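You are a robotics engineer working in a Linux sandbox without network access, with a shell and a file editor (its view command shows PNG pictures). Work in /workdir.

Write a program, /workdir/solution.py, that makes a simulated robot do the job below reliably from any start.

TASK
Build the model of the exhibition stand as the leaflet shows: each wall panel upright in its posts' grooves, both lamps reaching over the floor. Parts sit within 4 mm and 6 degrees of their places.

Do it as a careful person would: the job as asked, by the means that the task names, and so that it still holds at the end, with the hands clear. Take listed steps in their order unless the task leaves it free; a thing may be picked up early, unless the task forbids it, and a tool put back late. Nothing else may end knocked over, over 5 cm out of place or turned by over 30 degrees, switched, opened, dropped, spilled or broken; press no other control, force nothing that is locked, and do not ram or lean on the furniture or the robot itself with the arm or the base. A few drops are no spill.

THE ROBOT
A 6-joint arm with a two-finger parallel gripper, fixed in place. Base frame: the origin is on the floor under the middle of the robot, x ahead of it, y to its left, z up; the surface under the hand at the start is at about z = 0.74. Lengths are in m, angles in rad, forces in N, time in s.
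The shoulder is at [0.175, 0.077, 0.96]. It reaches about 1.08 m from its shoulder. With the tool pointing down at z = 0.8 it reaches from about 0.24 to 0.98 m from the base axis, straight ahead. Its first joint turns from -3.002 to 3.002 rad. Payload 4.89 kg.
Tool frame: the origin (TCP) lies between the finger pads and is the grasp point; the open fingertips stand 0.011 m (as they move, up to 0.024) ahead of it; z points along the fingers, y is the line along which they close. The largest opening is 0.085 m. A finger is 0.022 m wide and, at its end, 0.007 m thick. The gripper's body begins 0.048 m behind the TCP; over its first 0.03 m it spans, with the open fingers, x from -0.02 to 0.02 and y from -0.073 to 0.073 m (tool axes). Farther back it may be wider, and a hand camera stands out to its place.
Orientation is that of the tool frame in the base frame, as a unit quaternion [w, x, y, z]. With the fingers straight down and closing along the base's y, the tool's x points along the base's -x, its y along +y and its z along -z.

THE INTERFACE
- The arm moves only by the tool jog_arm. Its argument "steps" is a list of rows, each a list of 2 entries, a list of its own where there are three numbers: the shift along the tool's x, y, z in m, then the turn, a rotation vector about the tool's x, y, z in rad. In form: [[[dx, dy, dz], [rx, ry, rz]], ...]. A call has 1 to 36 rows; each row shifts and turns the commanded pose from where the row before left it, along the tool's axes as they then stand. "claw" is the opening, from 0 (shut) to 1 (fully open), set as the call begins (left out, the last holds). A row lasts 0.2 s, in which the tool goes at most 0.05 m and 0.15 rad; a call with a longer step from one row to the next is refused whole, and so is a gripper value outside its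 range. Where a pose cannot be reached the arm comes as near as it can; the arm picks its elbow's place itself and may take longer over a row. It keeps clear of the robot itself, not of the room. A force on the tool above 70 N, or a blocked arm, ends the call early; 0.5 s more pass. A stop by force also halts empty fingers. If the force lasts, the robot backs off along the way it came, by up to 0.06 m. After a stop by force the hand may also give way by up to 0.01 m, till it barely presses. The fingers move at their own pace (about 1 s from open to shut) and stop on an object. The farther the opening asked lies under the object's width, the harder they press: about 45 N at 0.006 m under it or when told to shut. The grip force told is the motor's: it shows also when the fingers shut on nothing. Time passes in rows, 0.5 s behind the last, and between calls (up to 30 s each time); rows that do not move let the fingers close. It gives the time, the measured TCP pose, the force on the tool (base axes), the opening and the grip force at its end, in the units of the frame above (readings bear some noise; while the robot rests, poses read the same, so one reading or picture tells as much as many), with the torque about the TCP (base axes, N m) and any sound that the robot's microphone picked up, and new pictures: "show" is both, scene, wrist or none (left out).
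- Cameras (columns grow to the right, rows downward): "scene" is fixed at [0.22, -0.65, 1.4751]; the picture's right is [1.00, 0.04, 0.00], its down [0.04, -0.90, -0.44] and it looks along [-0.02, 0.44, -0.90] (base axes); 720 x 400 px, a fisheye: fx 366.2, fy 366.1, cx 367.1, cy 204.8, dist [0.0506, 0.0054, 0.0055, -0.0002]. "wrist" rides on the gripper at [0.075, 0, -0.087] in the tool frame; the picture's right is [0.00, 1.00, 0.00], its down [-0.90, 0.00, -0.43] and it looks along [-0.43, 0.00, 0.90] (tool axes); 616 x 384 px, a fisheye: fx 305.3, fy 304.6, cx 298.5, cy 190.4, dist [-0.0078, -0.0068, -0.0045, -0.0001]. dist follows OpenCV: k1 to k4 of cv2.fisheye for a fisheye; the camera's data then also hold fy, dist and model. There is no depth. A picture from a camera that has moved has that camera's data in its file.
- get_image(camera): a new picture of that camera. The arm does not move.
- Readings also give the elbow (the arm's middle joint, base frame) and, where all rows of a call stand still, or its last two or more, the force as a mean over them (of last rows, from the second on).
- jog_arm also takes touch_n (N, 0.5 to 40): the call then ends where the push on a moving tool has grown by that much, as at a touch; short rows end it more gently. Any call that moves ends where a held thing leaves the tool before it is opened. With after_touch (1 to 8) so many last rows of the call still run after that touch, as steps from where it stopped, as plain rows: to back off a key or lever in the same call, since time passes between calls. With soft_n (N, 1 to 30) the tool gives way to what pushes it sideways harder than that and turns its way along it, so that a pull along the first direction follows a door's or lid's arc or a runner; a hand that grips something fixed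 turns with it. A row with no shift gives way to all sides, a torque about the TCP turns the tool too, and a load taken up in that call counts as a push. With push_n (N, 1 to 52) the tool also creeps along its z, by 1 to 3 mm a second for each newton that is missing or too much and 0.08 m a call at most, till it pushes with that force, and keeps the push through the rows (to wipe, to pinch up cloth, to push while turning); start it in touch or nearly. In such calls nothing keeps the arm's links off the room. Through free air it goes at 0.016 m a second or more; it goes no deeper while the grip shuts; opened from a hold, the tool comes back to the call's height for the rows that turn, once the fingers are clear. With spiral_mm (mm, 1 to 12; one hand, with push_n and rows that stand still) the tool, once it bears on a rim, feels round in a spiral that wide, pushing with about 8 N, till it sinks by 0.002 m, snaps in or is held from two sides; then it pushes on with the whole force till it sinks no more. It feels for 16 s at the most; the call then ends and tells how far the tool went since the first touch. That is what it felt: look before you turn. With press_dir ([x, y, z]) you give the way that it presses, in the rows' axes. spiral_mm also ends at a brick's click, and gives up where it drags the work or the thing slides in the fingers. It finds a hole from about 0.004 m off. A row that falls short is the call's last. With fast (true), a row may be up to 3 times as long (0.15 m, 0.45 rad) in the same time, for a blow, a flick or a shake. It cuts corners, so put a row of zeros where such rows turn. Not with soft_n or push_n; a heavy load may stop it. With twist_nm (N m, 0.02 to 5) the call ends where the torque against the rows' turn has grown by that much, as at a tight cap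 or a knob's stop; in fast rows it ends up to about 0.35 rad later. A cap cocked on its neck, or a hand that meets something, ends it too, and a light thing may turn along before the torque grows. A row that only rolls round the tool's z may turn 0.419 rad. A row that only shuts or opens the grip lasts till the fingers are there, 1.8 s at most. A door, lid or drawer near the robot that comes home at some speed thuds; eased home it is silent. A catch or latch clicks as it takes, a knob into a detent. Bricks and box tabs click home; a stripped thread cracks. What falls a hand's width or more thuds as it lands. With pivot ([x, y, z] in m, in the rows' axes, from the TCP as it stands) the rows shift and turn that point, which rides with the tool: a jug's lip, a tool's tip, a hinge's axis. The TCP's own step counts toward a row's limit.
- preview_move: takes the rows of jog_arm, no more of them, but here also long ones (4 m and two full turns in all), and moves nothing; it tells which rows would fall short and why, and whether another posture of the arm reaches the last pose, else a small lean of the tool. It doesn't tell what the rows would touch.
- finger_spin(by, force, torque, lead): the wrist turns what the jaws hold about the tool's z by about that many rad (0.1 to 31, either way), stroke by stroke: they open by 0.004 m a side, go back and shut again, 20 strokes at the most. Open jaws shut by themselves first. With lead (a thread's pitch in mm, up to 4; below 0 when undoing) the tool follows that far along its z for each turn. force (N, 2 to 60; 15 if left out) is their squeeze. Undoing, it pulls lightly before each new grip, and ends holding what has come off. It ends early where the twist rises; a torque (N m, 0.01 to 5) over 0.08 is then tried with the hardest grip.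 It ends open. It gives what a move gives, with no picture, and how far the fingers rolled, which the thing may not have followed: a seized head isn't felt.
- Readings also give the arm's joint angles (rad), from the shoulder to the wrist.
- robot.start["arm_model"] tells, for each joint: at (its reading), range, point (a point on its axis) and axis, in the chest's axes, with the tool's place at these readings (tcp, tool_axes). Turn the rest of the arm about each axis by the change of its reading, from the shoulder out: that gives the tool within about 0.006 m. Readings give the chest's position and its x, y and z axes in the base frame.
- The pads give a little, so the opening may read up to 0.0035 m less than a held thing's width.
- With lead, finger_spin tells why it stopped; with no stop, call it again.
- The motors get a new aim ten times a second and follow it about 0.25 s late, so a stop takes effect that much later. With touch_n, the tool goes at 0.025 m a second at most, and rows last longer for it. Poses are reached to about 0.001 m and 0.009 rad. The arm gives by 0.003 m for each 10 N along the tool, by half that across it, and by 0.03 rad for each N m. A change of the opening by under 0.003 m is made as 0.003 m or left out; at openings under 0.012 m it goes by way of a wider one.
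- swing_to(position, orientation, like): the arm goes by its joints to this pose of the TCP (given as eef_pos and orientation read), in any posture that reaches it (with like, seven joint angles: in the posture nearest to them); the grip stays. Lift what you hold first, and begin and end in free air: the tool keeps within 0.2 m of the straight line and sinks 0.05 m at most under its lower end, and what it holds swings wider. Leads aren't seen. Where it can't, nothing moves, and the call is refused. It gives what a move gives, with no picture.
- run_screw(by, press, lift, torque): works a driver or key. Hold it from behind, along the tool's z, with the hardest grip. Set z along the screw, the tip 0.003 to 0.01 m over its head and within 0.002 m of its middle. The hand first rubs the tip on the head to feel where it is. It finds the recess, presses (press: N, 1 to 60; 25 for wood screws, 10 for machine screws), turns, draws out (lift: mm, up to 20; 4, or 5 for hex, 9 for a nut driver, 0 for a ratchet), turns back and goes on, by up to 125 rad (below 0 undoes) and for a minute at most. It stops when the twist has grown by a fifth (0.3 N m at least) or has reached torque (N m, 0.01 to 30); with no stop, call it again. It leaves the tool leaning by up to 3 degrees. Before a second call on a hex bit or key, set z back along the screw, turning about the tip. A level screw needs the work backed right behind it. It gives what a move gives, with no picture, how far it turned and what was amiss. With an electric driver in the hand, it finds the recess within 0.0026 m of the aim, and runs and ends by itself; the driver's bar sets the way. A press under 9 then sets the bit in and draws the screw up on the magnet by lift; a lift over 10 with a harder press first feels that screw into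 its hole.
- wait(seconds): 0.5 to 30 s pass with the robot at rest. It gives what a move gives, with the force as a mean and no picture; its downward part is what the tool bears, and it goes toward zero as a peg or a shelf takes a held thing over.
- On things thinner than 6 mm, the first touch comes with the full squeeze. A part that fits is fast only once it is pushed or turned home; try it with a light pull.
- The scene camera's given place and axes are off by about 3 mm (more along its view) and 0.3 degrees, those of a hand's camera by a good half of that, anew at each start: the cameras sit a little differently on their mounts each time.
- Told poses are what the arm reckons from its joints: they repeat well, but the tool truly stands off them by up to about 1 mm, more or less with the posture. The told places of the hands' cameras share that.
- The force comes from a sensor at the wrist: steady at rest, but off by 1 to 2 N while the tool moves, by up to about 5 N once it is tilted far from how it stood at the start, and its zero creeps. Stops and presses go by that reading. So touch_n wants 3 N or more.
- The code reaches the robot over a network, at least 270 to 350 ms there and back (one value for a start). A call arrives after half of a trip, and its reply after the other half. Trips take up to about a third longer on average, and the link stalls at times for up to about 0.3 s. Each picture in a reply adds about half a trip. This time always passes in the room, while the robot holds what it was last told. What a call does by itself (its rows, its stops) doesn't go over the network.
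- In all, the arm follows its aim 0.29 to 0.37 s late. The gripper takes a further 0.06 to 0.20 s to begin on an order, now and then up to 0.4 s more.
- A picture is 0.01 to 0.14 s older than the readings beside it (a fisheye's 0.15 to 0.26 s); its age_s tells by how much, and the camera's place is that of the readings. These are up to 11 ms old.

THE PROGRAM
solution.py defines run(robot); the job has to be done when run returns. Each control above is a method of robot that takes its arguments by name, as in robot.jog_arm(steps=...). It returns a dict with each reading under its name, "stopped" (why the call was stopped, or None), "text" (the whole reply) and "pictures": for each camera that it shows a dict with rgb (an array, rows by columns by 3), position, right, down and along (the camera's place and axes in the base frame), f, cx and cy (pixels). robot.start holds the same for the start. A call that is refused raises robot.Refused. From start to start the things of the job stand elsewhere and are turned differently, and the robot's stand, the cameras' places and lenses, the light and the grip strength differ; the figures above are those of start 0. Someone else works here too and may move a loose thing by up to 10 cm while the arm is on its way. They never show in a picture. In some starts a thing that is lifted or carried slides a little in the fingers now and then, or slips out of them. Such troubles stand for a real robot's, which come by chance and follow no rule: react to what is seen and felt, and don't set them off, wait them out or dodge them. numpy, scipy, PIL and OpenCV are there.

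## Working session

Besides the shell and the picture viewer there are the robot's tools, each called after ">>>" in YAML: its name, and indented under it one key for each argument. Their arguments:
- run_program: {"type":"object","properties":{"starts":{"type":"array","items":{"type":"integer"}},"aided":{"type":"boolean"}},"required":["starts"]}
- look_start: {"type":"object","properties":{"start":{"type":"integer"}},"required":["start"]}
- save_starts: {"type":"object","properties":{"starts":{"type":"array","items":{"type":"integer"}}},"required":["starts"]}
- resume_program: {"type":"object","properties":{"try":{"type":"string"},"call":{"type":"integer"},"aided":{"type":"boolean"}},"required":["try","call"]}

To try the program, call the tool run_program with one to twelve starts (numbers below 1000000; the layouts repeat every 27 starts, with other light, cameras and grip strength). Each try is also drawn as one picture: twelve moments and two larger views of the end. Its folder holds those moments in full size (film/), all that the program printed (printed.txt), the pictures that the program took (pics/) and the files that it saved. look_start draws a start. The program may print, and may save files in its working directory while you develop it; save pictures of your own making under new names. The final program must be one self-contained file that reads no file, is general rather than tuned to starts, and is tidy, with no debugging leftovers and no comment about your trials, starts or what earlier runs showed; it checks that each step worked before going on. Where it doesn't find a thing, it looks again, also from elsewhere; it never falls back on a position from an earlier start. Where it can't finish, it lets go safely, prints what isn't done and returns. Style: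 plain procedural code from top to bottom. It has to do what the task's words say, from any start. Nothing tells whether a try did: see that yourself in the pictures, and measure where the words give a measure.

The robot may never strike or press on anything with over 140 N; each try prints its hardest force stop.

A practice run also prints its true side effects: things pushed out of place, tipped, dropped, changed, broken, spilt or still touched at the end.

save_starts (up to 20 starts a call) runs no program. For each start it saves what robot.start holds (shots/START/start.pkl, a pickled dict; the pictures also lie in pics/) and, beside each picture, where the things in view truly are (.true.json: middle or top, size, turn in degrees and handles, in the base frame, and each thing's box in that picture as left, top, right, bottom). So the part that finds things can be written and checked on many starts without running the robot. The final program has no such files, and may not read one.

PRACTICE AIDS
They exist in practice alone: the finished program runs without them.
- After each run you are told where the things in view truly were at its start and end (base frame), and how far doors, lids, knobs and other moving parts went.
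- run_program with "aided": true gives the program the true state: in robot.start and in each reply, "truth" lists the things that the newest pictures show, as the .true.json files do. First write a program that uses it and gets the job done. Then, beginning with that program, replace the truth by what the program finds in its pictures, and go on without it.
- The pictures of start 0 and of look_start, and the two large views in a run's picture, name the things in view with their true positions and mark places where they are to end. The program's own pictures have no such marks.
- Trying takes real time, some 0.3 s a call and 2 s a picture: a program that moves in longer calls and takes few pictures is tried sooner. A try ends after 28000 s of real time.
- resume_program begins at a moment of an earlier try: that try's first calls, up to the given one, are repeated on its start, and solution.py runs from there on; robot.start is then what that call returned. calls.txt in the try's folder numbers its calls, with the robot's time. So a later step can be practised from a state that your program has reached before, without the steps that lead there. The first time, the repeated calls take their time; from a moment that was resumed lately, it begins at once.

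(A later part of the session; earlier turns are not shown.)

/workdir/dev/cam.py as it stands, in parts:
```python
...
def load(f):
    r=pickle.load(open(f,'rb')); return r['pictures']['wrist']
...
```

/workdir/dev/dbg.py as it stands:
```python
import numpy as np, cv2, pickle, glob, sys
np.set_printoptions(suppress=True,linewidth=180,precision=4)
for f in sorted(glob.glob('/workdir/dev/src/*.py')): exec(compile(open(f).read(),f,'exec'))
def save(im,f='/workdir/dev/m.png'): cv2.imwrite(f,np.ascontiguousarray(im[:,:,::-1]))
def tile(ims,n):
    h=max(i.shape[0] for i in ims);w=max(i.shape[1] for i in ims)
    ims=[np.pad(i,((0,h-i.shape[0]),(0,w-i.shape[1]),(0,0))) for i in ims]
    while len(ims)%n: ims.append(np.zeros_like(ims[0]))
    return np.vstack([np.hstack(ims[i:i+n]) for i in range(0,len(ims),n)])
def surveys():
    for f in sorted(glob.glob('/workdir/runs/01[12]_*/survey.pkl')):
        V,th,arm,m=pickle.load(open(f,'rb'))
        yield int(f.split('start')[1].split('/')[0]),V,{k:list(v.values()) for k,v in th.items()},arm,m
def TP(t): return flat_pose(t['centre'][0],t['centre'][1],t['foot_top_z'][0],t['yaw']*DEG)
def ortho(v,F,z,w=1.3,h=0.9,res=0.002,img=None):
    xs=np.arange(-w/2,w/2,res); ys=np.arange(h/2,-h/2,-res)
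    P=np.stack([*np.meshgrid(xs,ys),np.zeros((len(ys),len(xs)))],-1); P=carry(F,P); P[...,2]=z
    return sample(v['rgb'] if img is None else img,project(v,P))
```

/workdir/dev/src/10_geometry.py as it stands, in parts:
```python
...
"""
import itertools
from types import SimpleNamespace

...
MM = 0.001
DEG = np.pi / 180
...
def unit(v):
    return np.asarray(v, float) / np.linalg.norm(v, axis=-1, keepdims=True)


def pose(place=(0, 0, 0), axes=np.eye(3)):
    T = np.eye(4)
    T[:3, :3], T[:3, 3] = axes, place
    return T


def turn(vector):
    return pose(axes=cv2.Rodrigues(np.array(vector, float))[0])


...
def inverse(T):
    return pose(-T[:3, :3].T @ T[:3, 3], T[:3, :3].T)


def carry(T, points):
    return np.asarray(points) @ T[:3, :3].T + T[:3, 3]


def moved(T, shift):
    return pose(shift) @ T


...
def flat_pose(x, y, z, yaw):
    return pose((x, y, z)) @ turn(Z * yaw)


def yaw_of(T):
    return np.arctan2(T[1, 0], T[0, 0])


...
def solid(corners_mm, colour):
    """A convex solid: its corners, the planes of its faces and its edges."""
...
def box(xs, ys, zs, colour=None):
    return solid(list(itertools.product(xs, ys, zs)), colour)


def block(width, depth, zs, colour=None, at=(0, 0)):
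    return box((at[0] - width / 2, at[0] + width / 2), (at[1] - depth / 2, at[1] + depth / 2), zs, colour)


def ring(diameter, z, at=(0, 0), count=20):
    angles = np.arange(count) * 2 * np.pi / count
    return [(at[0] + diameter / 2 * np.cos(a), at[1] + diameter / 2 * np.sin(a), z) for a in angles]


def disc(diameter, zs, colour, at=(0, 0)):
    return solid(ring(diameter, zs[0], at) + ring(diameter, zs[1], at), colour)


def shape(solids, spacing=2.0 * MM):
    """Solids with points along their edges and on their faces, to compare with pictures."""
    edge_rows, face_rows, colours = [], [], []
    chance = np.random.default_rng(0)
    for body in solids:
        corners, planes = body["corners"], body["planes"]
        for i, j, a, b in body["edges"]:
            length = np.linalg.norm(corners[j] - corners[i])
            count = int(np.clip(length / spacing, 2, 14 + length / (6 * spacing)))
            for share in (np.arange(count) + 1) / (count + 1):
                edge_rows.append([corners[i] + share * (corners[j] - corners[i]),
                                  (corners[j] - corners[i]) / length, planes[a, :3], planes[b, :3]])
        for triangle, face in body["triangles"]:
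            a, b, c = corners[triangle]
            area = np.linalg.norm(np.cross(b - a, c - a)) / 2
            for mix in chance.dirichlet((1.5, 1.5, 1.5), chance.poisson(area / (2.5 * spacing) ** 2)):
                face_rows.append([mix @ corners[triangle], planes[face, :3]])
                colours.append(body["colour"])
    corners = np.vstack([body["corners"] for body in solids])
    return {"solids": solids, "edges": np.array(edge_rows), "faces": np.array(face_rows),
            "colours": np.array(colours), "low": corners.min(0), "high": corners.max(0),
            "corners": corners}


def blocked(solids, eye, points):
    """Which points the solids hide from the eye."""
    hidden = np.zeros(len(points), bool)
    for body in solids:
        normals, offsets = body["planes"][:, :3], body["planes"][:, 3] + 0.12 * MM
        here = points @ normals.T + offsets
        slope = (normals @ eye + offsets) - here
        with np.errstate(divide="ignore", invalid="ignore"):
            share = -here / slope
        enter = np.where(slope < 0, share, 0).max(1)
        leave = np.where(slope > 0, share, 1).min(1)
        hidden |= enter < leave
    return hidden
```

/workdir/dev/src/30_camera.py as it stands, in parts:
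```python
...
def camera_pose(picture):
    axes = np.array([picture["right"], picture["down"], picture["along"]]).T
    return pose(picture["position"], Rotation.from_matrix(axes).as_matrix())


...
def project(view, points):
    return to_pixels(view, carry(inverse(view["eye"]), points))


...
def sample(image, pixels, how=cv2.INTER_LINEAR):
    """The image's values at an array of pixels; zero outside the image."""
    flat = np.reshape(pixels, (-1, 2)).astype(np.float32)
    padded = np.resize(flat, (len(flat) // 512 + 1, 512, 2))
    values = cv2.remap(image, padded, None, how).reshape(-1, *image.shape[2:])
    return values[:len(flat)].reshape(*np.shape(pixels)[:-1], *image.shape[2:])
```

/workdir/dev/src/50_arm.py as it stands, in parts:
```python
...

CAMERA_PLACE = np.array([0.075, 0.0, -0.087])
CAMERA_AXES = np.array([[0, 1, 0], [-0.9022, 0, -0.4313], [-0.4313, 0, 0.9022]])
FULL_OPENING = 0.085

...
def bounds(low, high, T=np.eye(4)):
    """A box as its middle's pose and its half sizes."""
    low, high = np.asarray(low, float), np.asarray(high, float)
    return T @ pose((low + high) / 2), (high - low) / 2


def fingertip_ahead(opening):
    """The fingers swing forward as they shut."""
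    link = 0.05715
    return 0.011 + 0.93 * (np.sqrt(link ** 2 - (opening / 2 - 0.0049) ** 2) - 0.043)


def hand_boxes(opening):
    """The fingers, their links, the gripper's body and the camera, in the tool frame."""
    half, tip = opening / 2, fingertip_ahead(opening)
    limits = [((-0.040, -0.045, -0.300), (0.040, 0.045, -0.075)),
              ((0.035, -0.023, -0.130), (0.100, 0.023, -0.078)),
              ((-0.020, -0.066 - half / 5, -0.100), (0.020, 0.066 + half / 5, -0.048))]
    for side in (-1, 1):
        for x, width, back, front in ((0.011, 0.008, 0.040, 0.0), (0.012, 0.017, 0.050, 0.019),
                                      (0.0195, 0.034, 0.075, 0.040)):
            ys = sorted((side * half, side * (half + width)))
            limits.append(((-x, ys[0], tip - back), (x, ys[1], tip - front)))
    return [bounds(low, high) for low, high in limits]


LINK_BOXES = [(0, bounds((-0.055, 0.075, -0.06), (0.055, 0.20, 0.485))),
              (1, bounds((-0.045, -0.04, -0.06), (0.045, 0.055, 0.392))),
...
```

View /workdir/dev/m.png

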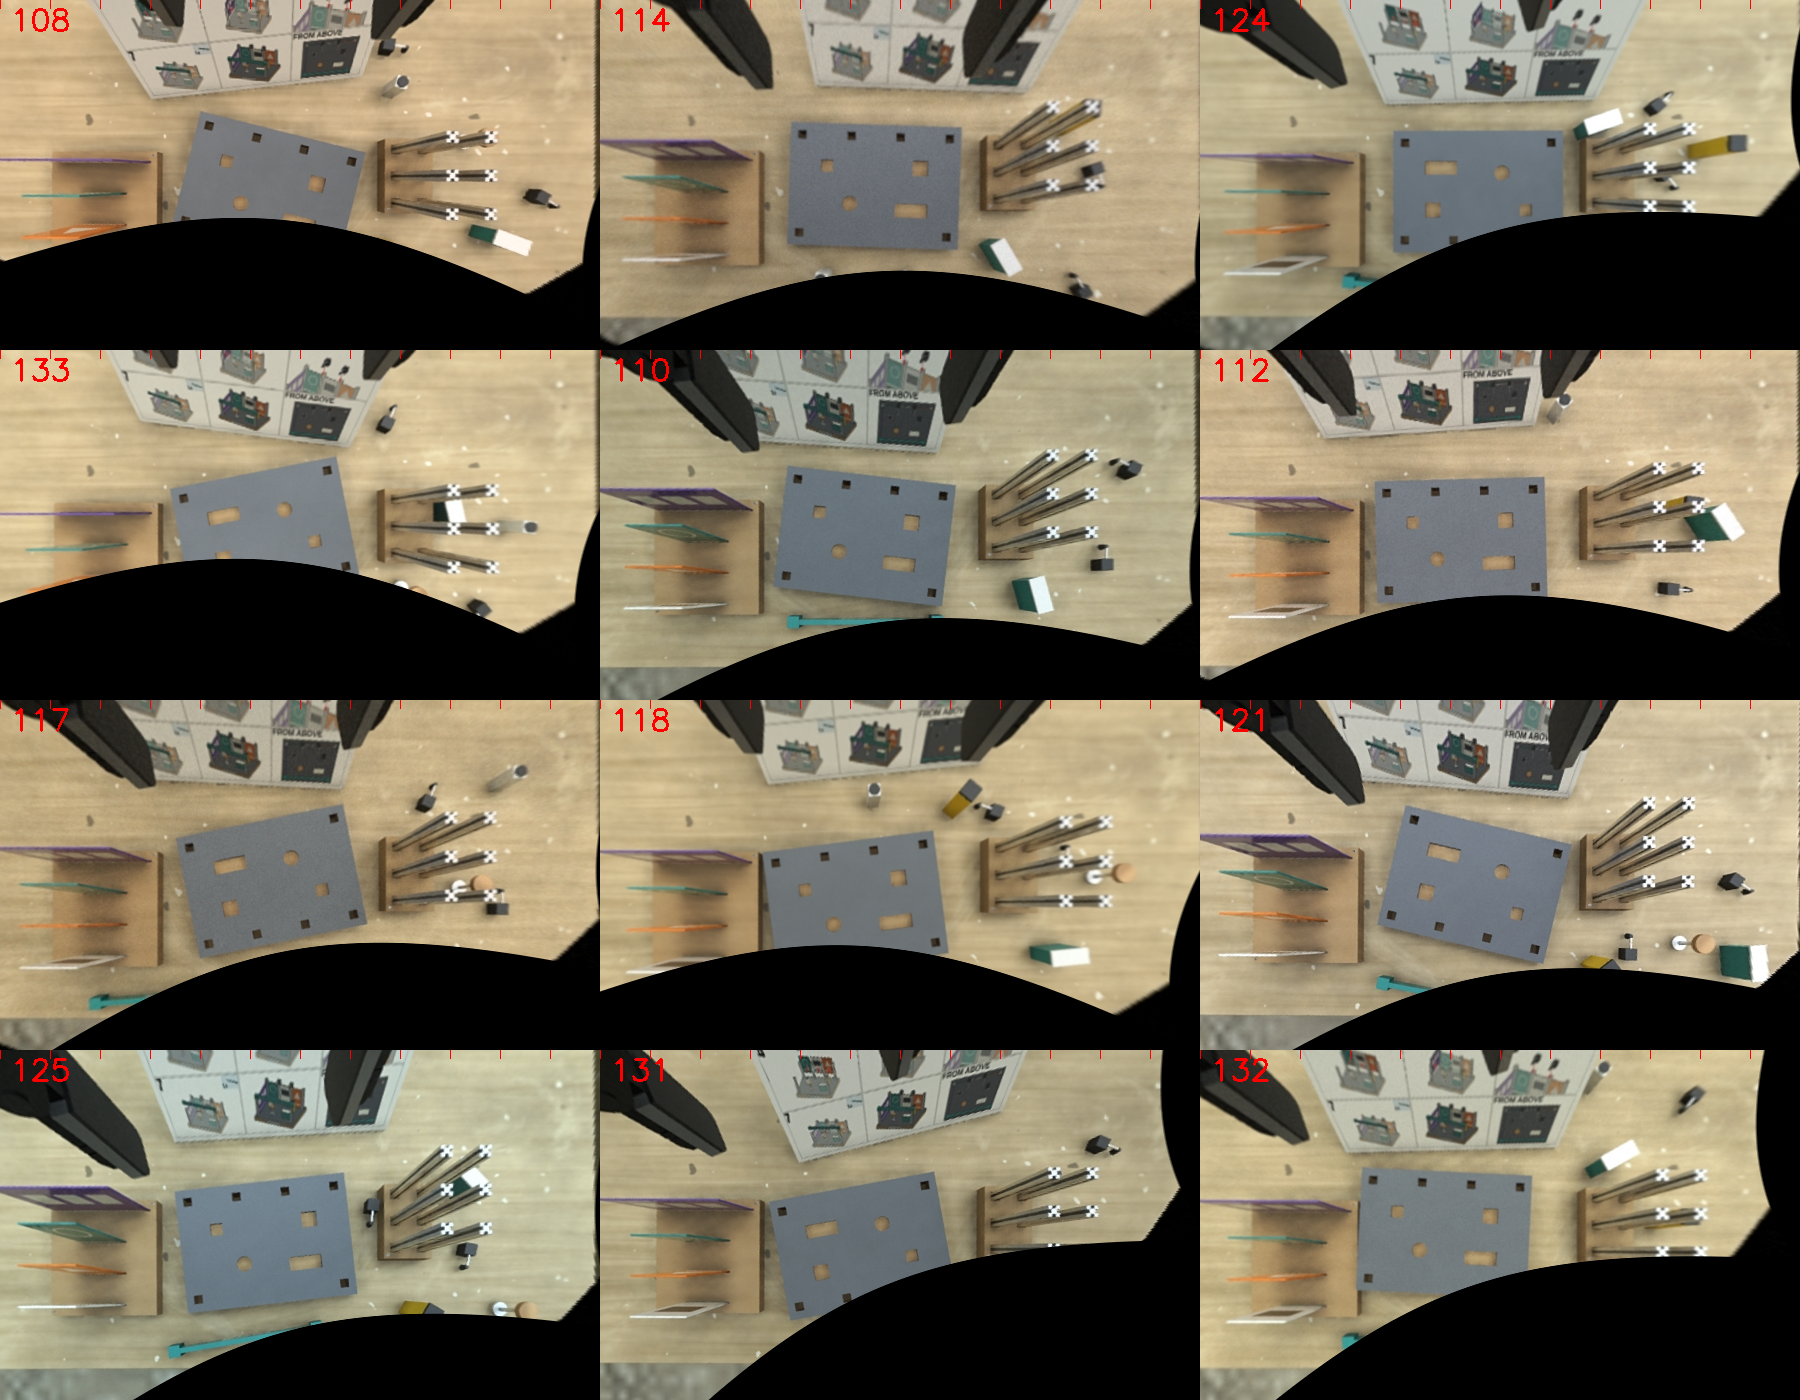

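```bash
cd /workdir/dev; python3 - <<'EOF'
s=open('src/10_geometry.py').read()
i=s.index('def shape(solids')
s=s[:i]+'''def shape(solids, spacing=2.0 * MM):
    """Solids with points along their edges and on their faces, to compare with pictures."""
    edge_rows, face_rows, colours = [], [], []
    chance = np.random.default_rng(0)
    for body in solids:
        corners, planes = body["corners"], body["planes"]
        for i, j, a, b in body["edges"]:
            length = np.linalg.norm(corners[j] - corners[i])
            count = int(np.clip(length / spacing, 2, 14 + length / (6 * spacing))) if length > 0.3 * MM else 0
            for share in (np.arange(count) + 1) / (count + 1):
                edge_rows.append([corners[i] + share * (corners[j] - corners[i]),
                                  (corners[j] - corners[i]) / length, planes[a, :3], planes[b, :3]])
        for triangle, face in body["triangles"]:
            a, b, c = corners[triangle]
            area = np.linalg.norm(np.cross(b - a, c - a)) / 2
            for mix in chance.dirichlet((1, 1, 1), chance.poisson(area / (1.5 * spacing) ** 2)):
                face_rows.append([mix @ corners[triangle], planes[face, :3]])
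                colours.append(body["colour"])
    edges, faces = np.array(edge_rows), np.array(face_rows)
    bare = ~inside(solids, faces[:, 0] + 0.01 * MM * faces[:, 1]) & np.not_equal(colours, None)
    order = chance.permutation(np.flatnonzero(bare))
    corners = np.vstack([body["corners"] for body in solids])
    return {"solids": solids, "edges": edges, "faces": faces[order], "colours": np.array(colours)[order],
            "low": corners.min(0), "high": corners.max(0), "corners": corners}


def inside(solids, points):
    return np.any([(points @ body["planes"][:, :3].T + body["planes"][:, 3] < 0).all(1) for body in solids], axis=0)


def distances_to(solids, eye, directions):
    """How far each ray from the eye goes until it meets one of the solids."""
    nearest = np.full(len(directions), np.inf)
    for body in solids:
        offset = body["corners"].mean(0) - eye
        radius = np.linalg.norm(body["corners"] - eye - offset, axis=1).max()
        aimed = np.flatnonzero((directions @ offset) ** 2 > offset @ offset - radius ** 2)
        height = body["planes"] @ np.r_[eye, 1] + 0.1 * MM
        slope = directions[aimed] @ body["planes"][:, :3].T + 1e-12
        enter = np.where(slope < 0, -height / slope, 0).max(1)
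        leave = np.where(slope > 0, -height / slope, np.inf).min(1)
        nearest[aimed] = np.minimum(nearest[aimed], np.where((enter < leave) & (leave > 0), enter, np.inf))
    return nearest
'''
open('src/10_geometry.py','w').write(s)
EOF
cat > src/20_parts.py <<'EOF'


# ---------------------------------------------------------------- the kit
# Shapes are in mm, with the origin in the middle of the underside.

POST_HOLES = [(-138, 92), (-46, 92), (46, 92), (138, 92), (-138, -92), (138, -92)]
POST_RACK_HOLES = [(x, y) for y in (-50, 0, 50) for x in (-25, 25)]
PANEL_RACK_SLOTS = [-90, -30, 30, 90]
FLOOR_TOP = 28


def floor_solids():
    skin = (FLOOR_TOP - 0.04, FLOOR_TOP)
    mark = (FLOOR_TOP, FLOOR_TOP + 0.04)
    pockets = [block(22.6, 22.6, mark, "board", (-90, 35)), block(28.6, 28.6, mark, "board", (85, 35)),
               disc(28.4, mark, "board", (-45, -35)), block(60.6, 25.6, mark, "board", (70, -45))]
    holes = [block(16, 16, mark, "black", at) for at in POST_HOLES]
    return [block(320, 230, (0, skin[0])), block(320, 230, skin, "slate")] + pockets + holes


def post_solids():
    levels = ((0, 7.4, 2.5), (4, 7.8, 2.0), (150, 7.8, 2.0), (154, 7.4, 2.5))
    bars = [solid([(sx * x, sy * y, z) for z, outer, inner in levels
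                   for x in (inner, outer) for y in (inner, outer)], "metal")
            for sx in (-1, 1) for sy in (-1, 1)]
    return bars + [block(7.2, 7.2, (0, 154), "metal")]


def panel_solids(width, colour):
    return [block(width, 3, (0, 120), colour)]


def lamp_solids():
    return [block(22.5, 22.5, (0, 22), "black"),
            box((-1.6, 1.6), (-35, -11.25), (18.8, 22), "metal"),
            solid(ring(11, 9, (0, -35), 12) + ring(6, 22, (0, -35), 12), "black")]


def beam_solids():
    caps = [block(22.5, 22.5, (0, 22), "teal", (x, 0)) for x in (-138, 138)]
    return caps + [block(253.5, 10, (2, 22), "teal")]


def leaflet_solids():
    return [solid([(x, y + back, z) for x in (-216, 216) for y, z in ((0, 0), (105, 285)) for back in (0, 3)], "paper")]


SHAPES = {
    "floor": shape(floor_solids(), 4 * MM),
    "leaflet": shape(leaflet_solids(), 6 * MM),
    "post rack": shape([block(90, 140, (0, 26), "board")], 4 * MM),
    "panel rack": shape([block(200, 220, (0, 20), "board")], 4 * MM),
    "table": shape([disc(28, (0, 7), "white"), disc(7, (7, 50), "white"), disc(34, (50, 58), "cork")]),
    "tower": shape([block(28, 28, (0, 70), "yellow"), block(28, 28, (70, 76), "black")]),
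    "plinth": shape([block(22, 22, (0, 48.5), "white"), disc(19.5, (48.5, 51), "black")]),
    "counter": shape([block(60, 25, (0, 50), "green"), block(64, 28, (50, 53), "white")]),
    "post": shape(post_solids()),
    "teal panel": shape(panel_solids(83, "green")),
    "white panel": shape(panel_solids(83, "white")),
    "orange panel": shape(panel_solids(83, "orange")),
    "purple panel": shape(panel_solids(175, "purple")),
    "lamp": shape(lamp_solids(), 1.5 * MM),
    "beam": shape(beam_solids()),
}
EOF
cat > src/40_fit.py <<'EOF'


# ---------------------------------------------------------------- fitting shapes to edges

def slopes(view):
    """The picture's colour gradients along its columns and rows."""
    if "slopes" not in view:
        smooth = cv2.GaussianBlur(view["rgb"].astype(np.float32), (0, 0), 0.7)
        view["slopes"] = [cv2.Sobel(smooth, -1, dx, 1 - dx, scale=1 / 8) for dx in (1, 0)]
    return view["slopes"]


def in_picture(view, pixels, border=6):
    size = np.array(view["rgb"].shape[1::-1])
    off_axis = np.linalg.norm((pixels - view["centre"]) / view["focal"], axis=-1)
    return ((pixels > border) & (pixels < size - 1 - border)).all(-1) & (off_axis < 0.98)


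def first_hits(view, directions, others):
    """Distances along rays from the camera to the fingers or to other things, given as (solids, pose)."""
    nearest = np.full(len(directions), np.inf)
    for solids, T in [(finger_solids(view["opening"]), view["tool"]), *others]:
        eye = carry(inverse(T), view["eye"][:3, 3])
        nearest = np.minimum(nearest, distances_to(solids, eye, directions @ T[:3, :3]))
    return nearest


def visible_edges(view, form, T, others):
    """The rows of the shape's edges that this view should show."""
    edges = form["edges"]
    sight = carry(inverse(T), view["eye"][:3, 3]) - edges[:, 0]
    facing = np.einsum("nk,njk->nj", unit(sight), edges[:, 2:]) > 0
    rounded = (edges[:, 2] * edges[:, 3]).sum(1) > 0.8
    across = np.abs((unit(sight) * edges[:, 1]).sum(1)) < 0.985
    edges = edges[np.where(rounded, facing[:, 0] ^ facing[:, 1], facing.any(1)) & across]
    edges = edges[in_picture(view, project(view, carry(T, edges[:, 0])))]
    sight = carry(T, edges[:, 0]) - view["eye"][:3, 3]
    hits = first_hits(view, unit(sight), [(form["solids"], T), *others])
    return edges[hits > np.linalg.norm(sight, axis=1)]


def edge_offsets(view, edges, T, reach):
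    """For edge points: their places, how many pixels a shift moves them across the edge,
    how many pixels off the picture's edge lies, and how strong that is."""
    points, tangents = carry(T, edges[:, 0]), edges[:, 1] @ T[:3, :3].T
    outward = unit(np.cross(points - view["eye"][:3, 3], tangents))
    pixels, ahead, aside = project(view, np.array([points, points + 1e-5 * tangents, points + 1e-5 * outward]))
    normals = unit(ahead - pixels)[:, ::-1] * (1, -1)
    leverage = outward * (((aside - pixels) * normals).sum(1) / 1e-5)[:, None]
    steps = np.arange(-reach - 0.5, reach + 0.6, 0.5)
    probes = pixels[:, None] + steps[:, None] * normals[:, None]
    slope = sum(sample(image, probes, cv2.INTER_CUBIC) * normals[:, None, k, None]
                for k, image in enumerate(slopes(view)))
    strength = np.linalg.norm(slope, axis=2)
    before, here, after = strength[:, :-2], strength[:, 1:-1], strength[:, 2:]
    merit = np.where((here >= before) & (here > after), np.sqrt(here), 0) * np.exp(-(steps[1:-1] / reach) ** 2)
    best = np.arange(len(edges)), merit.argmax(1)
    bend = np.minimum(before[best] - 2 * here[best] + after[best], -1e-6)
    offsets = steps[1:-1][best[1]] + np.clip(0.25 * (before[best] - after[best]) / bend, -0.25, 0.25)
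    return points, leverage, offsets, np.where(merit[best] > 0, here[best], 0)


def twist_rows(points, leverage, frame):
    """How the offsets change with a small shift and turn in this frame."""
    return np.c_[leverage @ frame[:3, :3], np.cross(points - frame[:3, 3], leverage) @ frame[:3, :3]]


def twisted(frame, twist):
    return frame @ pose(twist[:3]) @ turn(twist[3:]) @ inverse(frame)


def robust_step(rows, offsets, strength, spread, so_far, reach):
    """A least squares step that heeds the prior spread and disregards stray edges."""
    trust = np.clip((strength - 2) / 6, 0, 1) / 0.6 ** 2
    step = np.zeros(len(spread))
    for scale in np.geomspace(reach / 2, max(reach / 6, 0.35), 6):
        weights = trust / (1 + ((offsets - rows @ step) / scale) ** 2) ** 1.5
        normal = rows.T @ (rows * weights[:, None]) + np.diag(spread ** -2.0)
        step = np.linalg.solve(normal, rows.T @ (weights * offsets) - so_far / spread ** 2)
    return step, np.linalg.inv(normal)


def fit(views, form, T, spread, others=(), frame=None, reaches=(4, 2.5, 1.5)):
    """Moves a shape onto its edges in the views.  The spread tells how far it may shift (mm) and turn
    (degrees) in the frame.  Gives the pose, the share of its edges that agree, and their number."""
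    frame = pose(T[:3, 3]) if frame is None else frame
    spread = np.multiply(spread, [MM] * 3 + [DEG] * 3) + 1e-6
    twist, first = np.zeros(6), T
    for reach in reaches:
        found = [edge_offsets(view, visible_edges(view, form, T, others), T, reach) for view in views]
        points, leverage, offsets, strength = map(np.concatenate, zip(*found))
        rows = twist_rows(points, leverage, moved(frame, frame[:3, :3] @ twist[:3]))
        step, _ = robust_step(rows, offsets, strength, spread, twist, reach)
        twist += step
        T = twisted(frame, twist) @ first
    agree = (np.abs(offsets - rows @ step) < 0.7) & (strength > 4)
    return T, agree.sum() / (len(agree) + 5), agree.sum()
EOF
python3 - <<'EOF'
s=open('/workdir/dev/src/50_arm.py').read()
s=s.replace('''CAMERA_PLACE = np.array([0.075, 0.0, -0.087])
CAMERA_AXES = np.array([[0, 1, 0], [-0.9022, 0, -0.4313], [-0.4313, 0, 0.9022]])
''','')
i=s.index('def hand_boxes'); j=s.index('LINK_BOXES =')
s=s[:i]+'''def finger_limits(opening):
    """Boxes round the pads, the fingers and their links, in the tool frame."""
    half, tip = opening / 2, fingertip_ahead(opening)
    limits = []
    for side in (-1, 1):
        for x, width, back, front in ((0.011, 0.008, 0.040, 0.0), (0.0115, 0.016, 0.050, 0.013),
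                                      (0.0195, 0.034, 0.075, 0.036)):
            ys = sorted((side * half, side * (half + width)))
            limits.append(((-x, ys[0], tip - back), (x, ys[1], tip - front)))
    return limits


@functools.lru_cache(maxsize=None)
def finger_solids(opening):
    """What of the hand hides things from its camera."""
    limits = finger_limits(opening) + [((-0.02, -0.075, -0.1), (0.02, 0.075, -0.052))]
    return [box(*np.transpose([low, high]) / MM + (-0.5, 0.5)) for low, high in limits]


def hand_boxes(opening):
    """The fingers, the gripper's body and the camera, in the tool frame."""
    limits = [((-0.040, -0.045, -0.300), (0.040, 0.045, -0.075)),
              ((0.035, -0.023, -0.130), (0.100, 0.023, -0.078)),
              ((-0.020, -0.066 - opening / 10, -0.100), (0.020, 0.066 + opening / 10, -0.048))]
    return [bounds(low, high) for low, high in limits + finger_limits(opening)]


'''+s[j:]
open('/workdir/dev/src/50_arm.py','w').write(s)
s=open('/workdir/dev/src/10_geometry.py').read()
s=s.replace('import itertools\n','import functools\nimport itertools\n')
open('/workdir/dev/src/10_geometry.py','w').write(s)
EOF
cat >> dbg.py <<'EOF'
def over(v,items,size=440,zoom=None,at=None,others=(),gam=0.7):
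    """items: list of (shape,T); crop round the first"""
    ps=[project(v,carry(T,visible_edges(v,f,T,others)[:,0])) for f,T in items]
    p=ps[0]
    if len(p)==0 and at is None: return np.zeros((size,size,3),np.uint8)
    if at is not None: mid=project(v,carry(items[0][1],np.array(at)*MM)); z=zoom
    else: mid=(p.min(0)+p.max(0))/2; z=zoom or size/((p.max(0)-p.min(0)).max()+12)
    M=np.array([[z,0,size/2-z*mid[0]],[0,z,size/2-z*mid[1]]])
    im=cv2.warpAffine(v['rgb'],M,(size,size),flags=cv2.INTER_CUBIC)
    im=(255*(im/255)**gam).astype(np.uint8)
    for k,p in enumerate(ps):
        for q in p@M[:,:2].T+M[:,2]: cv2.circle(im,(int(round(q[0])),int(round(q[1]))),1 if z>2.5 else 0,[(255,0,0),(0,255,0),(0,0,255)][k%3],-1)
    return im
def oldview(f,opening=0.085):
    r=pickle.load(open(f'/workdir/runs/{f}.pkl','rb')); c=r['pictures']['wrist']
    st=pickle.load(open('/workdir/shots/0/start.pkl','rb')); T0=pose(st['eef_pos'],Rotation.from_matrix(np.transpose(st['arm_model']['tool_axes'])).as_matrix())
    told=inverse(T0)@camera_pose(st['pictures']['wrist']); x=np.load('/workdir/dev/cal0.npy')
    C=camera_pose(c)
    return dict(rgb=c['rgb'],tool=C@inverse(told),eye=C@pose(x[4:7])@turn(x[7:10]),opening=opening,focal=np.array([c['f'],c['fy']]),centre=np.array([c['cx'],c['cy']]),lens=np.r_[c['dist'][::-1],1.0])
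def show(T): return f"{(T[:3,3]*1000).round(2)} yaw {yaw_of(T)/DEG:.2f} tilt {(T[:2,2]/DEG).round(2)}"
EOF
cat > t3.py <<'EOF'
from dbg import *
import time
V=[oldview(f'004_start0/a{i}') for i in range(6)]+[oldview(f'006_start0/{k}') for k in 'f0 f1 f2 f3 f4 f5 b0 b1 b2 p0 p1 p2 p3 q0 q1 t0 d0 n0'.split()]
t=time.time()
F,q,n=fit(V,SHAPES['floor'],flat_pose(.42,-.409,.74,-149*DEG),(5,5,2,.3,.3,3)); print(show(F),q,n,time.time()-t)
B=flat_pose(.2546+.0006,-.615-.0011,.74,-135*DEG)
PR=B@pose((-.575,-.153+.09,0))
Lf=flat_pose(0,0,.74,-135*DEG)@flat_pose(-.030,.7965,0,5.7*DEG)
ims=[over(V[i],[(SHAPES['post rack'],B)],600) for i in (3,4)]+[over(V[i],[(SHAPES['panel rack'],PR)],600) for i in (0,5)]+[over(V[i],[(SHAPES['leaflet'],Lf)],600) for i in (1,2)]
save(tile(ims,3))
EOF
python3 t3.py
```

```text
[ 420.72 -410.16  739.58] yaw -148.78 tilt [ 0.04 -0.03] 0.8944171620573792 6921 0.31442952156066895
```

View /workdir/dev/m.png

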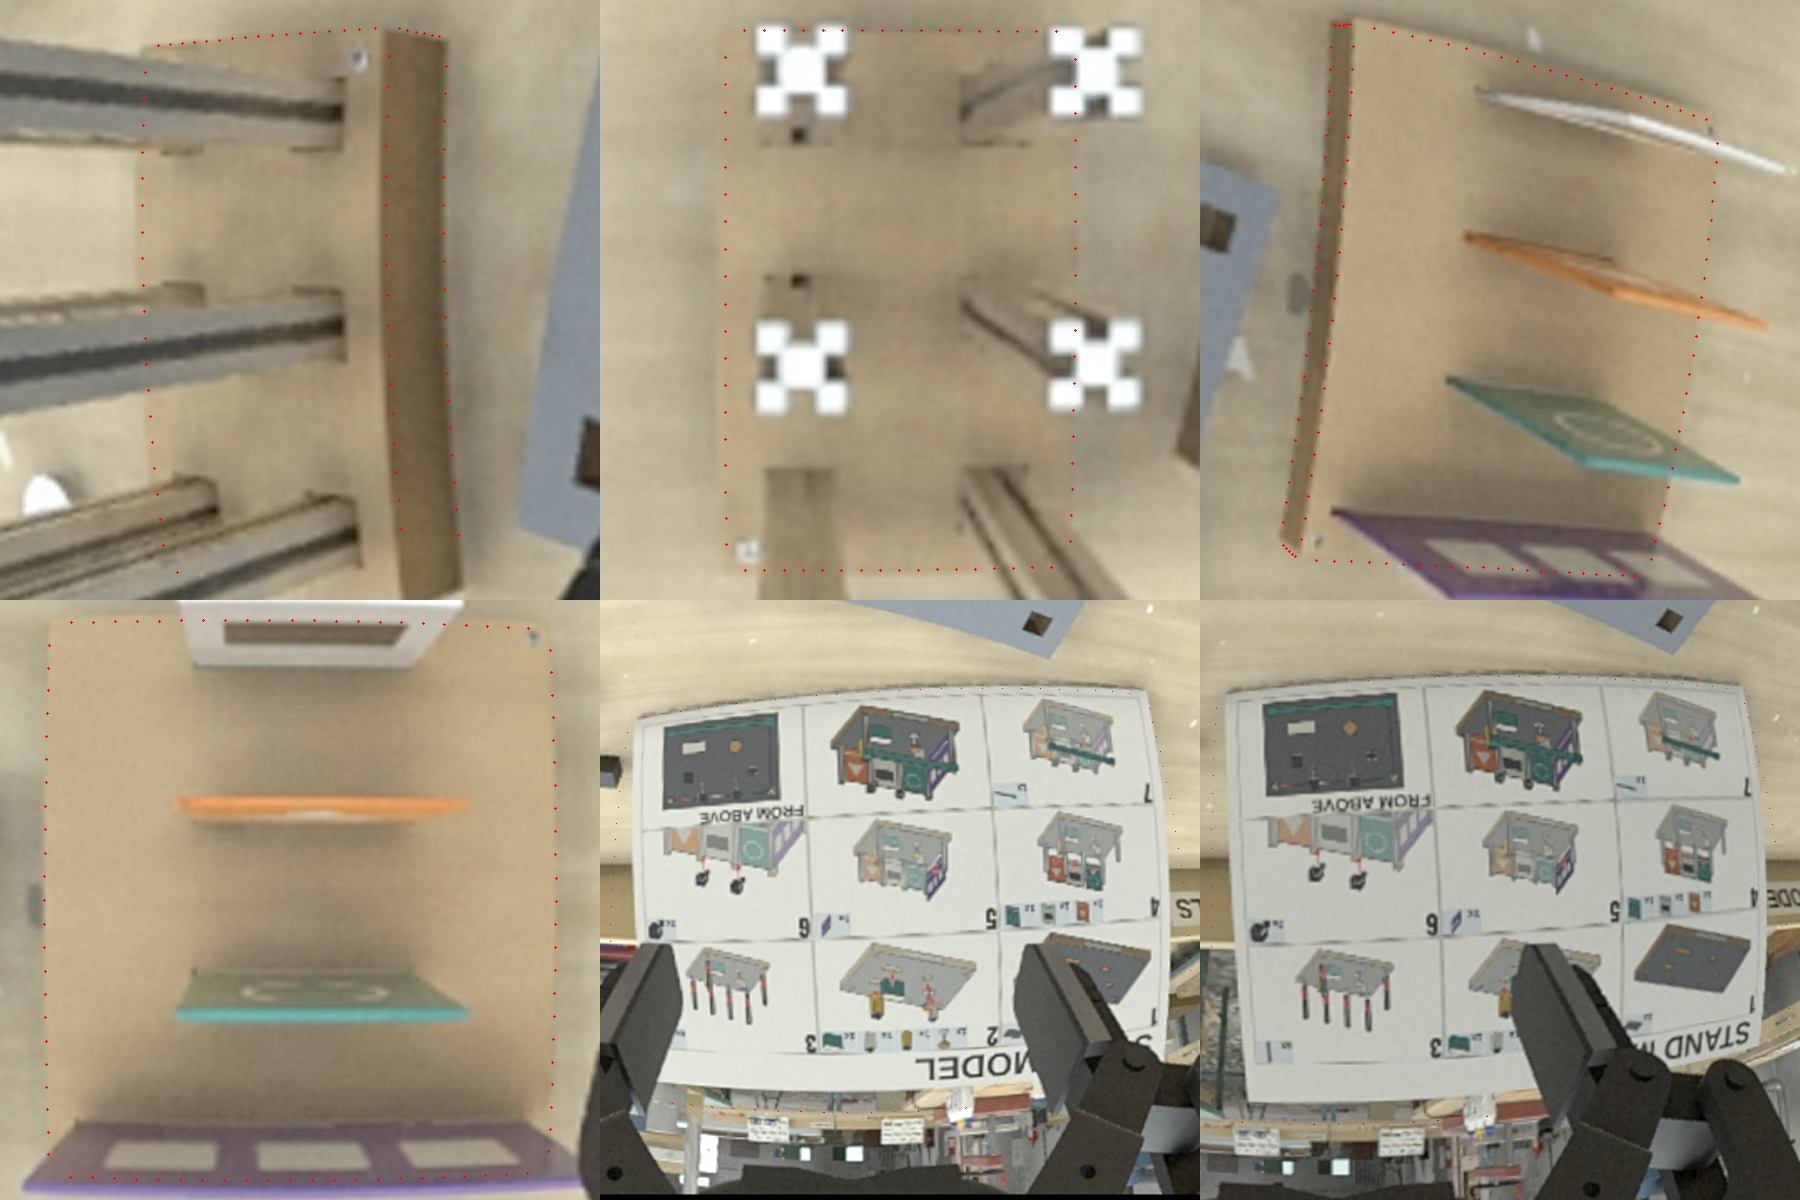

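```bash
cd /workdir/dev; cat > dims.py <<'EOF'
from dbg import *
from scipy.spatial import cKDTree
def fitdims(make,p,cases,spread,reaches=(4,3,2,1.5,1.5),ps=3.0,spacing=2*MM):
    """cases: list of [views,T,others]"""
    names=list(p); p=np.array([p[k] for k in names],float); p0=p.copy()
    spread=np.multiply(spread,[MM]*3+[DEG]*3)+1e-6; tw=np.zeros((len(cases),6))
    for reach in reaches:
        f=shape(make(**dict(zip(names,p))),spacing); D=[]
        for k in range(len(p)):
            q=p.copy(); q[k]+=0.02; g=shape(make(**dict(zip(names,q))),spacing)
            i=cKDTree(g['edges'][:,0]).query(f['edges'][:,0])[1]; d=(g['edges'][i,0]-f['edges'][:,0])/0.02
            d[np.linalg.norm(d,axis=1)>0.02]=0; D.append(d)
        D=np.array(D); tree=cKDTree(f['edges'][:,0]); R=[];O=[];S=[]
        for c,(V,T,oth) in enumerate(cases):
            for v in V:
                e=visible_edges(v,f,T,oth)
                if len(e)==0: continue
                P,L,o,s=edge_offsets(v,e,T,reach); i=tree.query(e[:,0])[1]
                r=np.zeros((len(e),len(p)+6*len(cases))); r[:,:len(p)]=np.einsum('knj,nj->nk',D[:,i],L@T[:3,:3])
                r[:,len(p)+6*c:len(p)+6*c+6]=twist_rows(P,L,pose(T[:3,3])); R.append(r);O.append(o);S.append(s)
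        R,O,S=map(np.concatenate,(R,O,S))
        st,cov=robust_step(R,O,S,np.r_[[ps]*len(p),np.tile(spread,len(cases))],np.r_[p-p0,tw.ravel()],reach)
        p+=st[:len(p)]
        for c,case in enumerate(cases):
            t=st[len(p)+6*c:len(p)+6*c+6]; tw[c]+=t; case[1]=twisted(pose(case[1][:3,3]),t)@case[1]
    print({k:f'{v:.2f}±{s:.2f}' for k,v,s in zip(names,p,np.sqrt(np.diag(cov)))},'agree',((abs(O-R@st)<0.7)&(S>4)).mean().round(2))
    return shape(make(**dict(zip(names,p))),spacing)
def olds():
    return [oldview(f'004_start0/a{i}') for i in range(6)]+[oldview(f'006_start0/{k}') for k in 'f0 f1 f2 f3 f4 f5 b0 b1 b2 p0 p1 p2 p3 q0 q1 t0 d0 n0'.split()]
EOF
cat > t3.py <<'EOF'
from dims import *
V=olds()
B=flat_pose(.2546+.0006,-.615-.0011,.7396,-135*DEG)
posts=[(SHAPES['post']['solids'],B@pose((x*MM,y*MM,.004))) for x,y in POST_RACK_HOLES]
c=[[V,B,posts]]; fitdims(lambda w,d,h:[block(w,d,(0,h),'board')],dict(w=90,d=140,h=28),c,(3,3,.1,0,0,1)); print(show(c[0][1]))
PR=B@pose((-.575,-.153+.09,0))
c=[[V,PR,[]]]; fitdims(lambda w,d,h:[block(w,d,(0,h),'board')],dict(w=200,d=220,h=20),c,(3,3,.1,0,0,1)); print(show(inverse(B)@c[0][1]))
Lf=flat_pose(0,0,.74,-135*DEG)@flat_pose(-.030,.7965,0,5.7*DEG)
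def leaf(w,b,h,z0): return [solid([(x,y+k,z) for x in (-w/2,w/2) for y,z in ((0,z0),(b,h)) for k in (0,1)],'paper')]
c=[[V,Lf,[]]]; f=fitdims(leaf,dict(w=425,b=140,h=265,z0=2),c,(5,5,.1,0,0,2),reaches=(14,10,8,6,4,3,2,2),ps=30,spacing=3*MM); print(show(c[0][1]))
ims=[over(V[i],[(f,c[0][1])],600,zoom=1.6,at=(0,70,130)) for i in (0,1,2)]
def near(T,d=0.33): return [v for v in V if np.linalg.norm(v['eye'][:3,3]-T[:3,3])<d]
def T0(x,y,yaw,z=0.7396): return flat_pose(x+.0006,y-.0011,z,yaw*DEG)
S=(2,2,.2,0,0,3)
def run(make,p,Ts,oth=posts):
    c=[[near(T),T,oth] for T in Ts]; f=fitdims(make,p,c,S,reaches=(3,2,2,1.5,1.5),ps=2,spacing=1*MM)
    v=min(V,key=lambda v:np.linalg.norm(v['eye'][:3,3]-Ts[0][:3,3])+9*(len(visible_edges(v,f,c[0][1],oth))<60)); ims.append(over(v,[(f,c[0][1])],600)); print(show(c[0][1]))
run(lambda a,b,c,h1,h2,h3:[disc(a,(0,h1),'w'),disc(b,(h1,h2),'w'),disc(c,(h2,h3),'w')],dict(a=28,b=7,c=34,h1=7,h2=50,h3=58),[T0(.216,-.75,48)])
run(lambda a,b,h1,h2:[block(a,a,(0,h1),'w'),block(b,b,(h1,h2),'w')],dict(a=28,b=28,h1=70,h2=76),[T0(.181,-.492,121)])
run(lambda a,b,h1,h2:[block(a,a,(0,h1),'w'),disc(b,(h1,h2),'w')],dict(a=22,b=19.5,h1=48.5,h2=51),[T0(.391,-.717,29)])
run(lambda a,b,c,d,h1,h2:[block(a,b,(0,h1),'w'),block(c,d,(h1,h2),'w')],dict(a=60,b=25,c=64,d=28,h1=50,h2=53),[T0(.052,-.652,25)])
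run(lambda a,h,r,z1,z2,y,d1,d2,z3,z4:[block(a,a,(0,h),'w'),box((-r,r),(-y+3,-a/2),(z1,z2),'w'),solid(ring(d1,z3,(0,-y),12)+ring(d2,z4,(0,-y),12),'w')],dict(a=22.5,h=22,r=1.6,z1=18.8,z2=22,y=35,d1=11,d2=6,z3=9,z4=22),[T0(.445,-.78,-54)@pose((0,.0148,0)),T0(.026,-.777,-76)@pose((0,.0148,0))])
run(lambda a,x,h,w,z1,z2:[block(a,a,(0,h),'w',(s*x,0)) for s in(-1,1)]+[block(2*x-a,w,(z1,z2),'w')],dict(a=22.5,x=138,h=22,w=10,z1=2,z2=22),[T0(.231,-.306,-131)],[])
save(tile(ims,3))
EOF
python3 t3.py
```

```text
{'w': '89.64±0.09', 'd': '139.71±0.09', 'h': '29.62±0.08'} agree 0.79
[ 255.6  -616.74  739.77] yaw -134.88 tilt [0. 0.]
{'w': '200.14±0.12', 'd': '220.12±0.09', 'h': '21.55±0.08'} agree 0.68
[-575.55  -64.54   -0.04] yaw -0.00 tilt [-0.  0.]
{'w': '421.54±0.19', 'b': '149.94±0.64', 'h': '265.43±0.15', 'z0': '4.47±0.18'} agree 0.86
[ 582.25 -537.31  740.  ] yaw -128.53 tilt [0. 0.]
{'a': '28.39±0.14', 'b': '7.70±0.16', 'c': '34.14±0.11', 'h1': '7.36±0.17', 'h2': '49.70±0.15', 'h3': '57.49±0.14'} agree 0.91
[ 218.64 -752.12  739.62] yaw 45.98 tilt [0. 0.]
{'a': '27.48±0.05', 'b': '27.39±0.05', 'h1': '70.62±0.11', 'h2': '76.02±0.11'} agree 0.93
[ 181.79 -493.66  739.66] yaw 120.91 tilt [0. 0.]
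{'a': '21.71±0.11', 'b': '19.90±0.12', 'h1': '47.62±0.23', 'h2': '50.80±0.20'} agree 0.81
[ 393.   -718.91  739.61] yaw 29.29 tilt [-0.  0.]
{'a': '59.45±0.18', 'b': '23.98±0.24', 'c': '64.83±0.20', 'd': '28.46±0.19', 'h1': '52.81±0.15', 'h2': '52.85±0.13'} agree 0.72
[  52.53 -654.63  739.91] yaw 24.74 tilt [0. 0.]
{'a': '22.18±0.12', 'h': '21.51±0.18', 'r': '1.68±0.13', 'z1': '17.79±0.34', 'z2': '20.41±0.23', 'y': '34.83±0.17', 'd1': '11.67±0.28', 'd2': '6.76±0.28', 'z3': '8.51±0.38', 'z4': '20.27±0.34'} agree 0.91
[ 459.11 -772.89  739.61] yaw -53.91 tilt [-0.  0.]
{'a': '22.16±0.04', 'x': '138.20±0.03', 'h': '21.70±0.11', 'w': '9.72±0.05', 'z1': '0.14±0.14', 'z2': '22.03±0.10'} agree 0.88
[ 232.4  -307.34  739.7 ] yaw -130.63 tilt [ 0. -0.]
```

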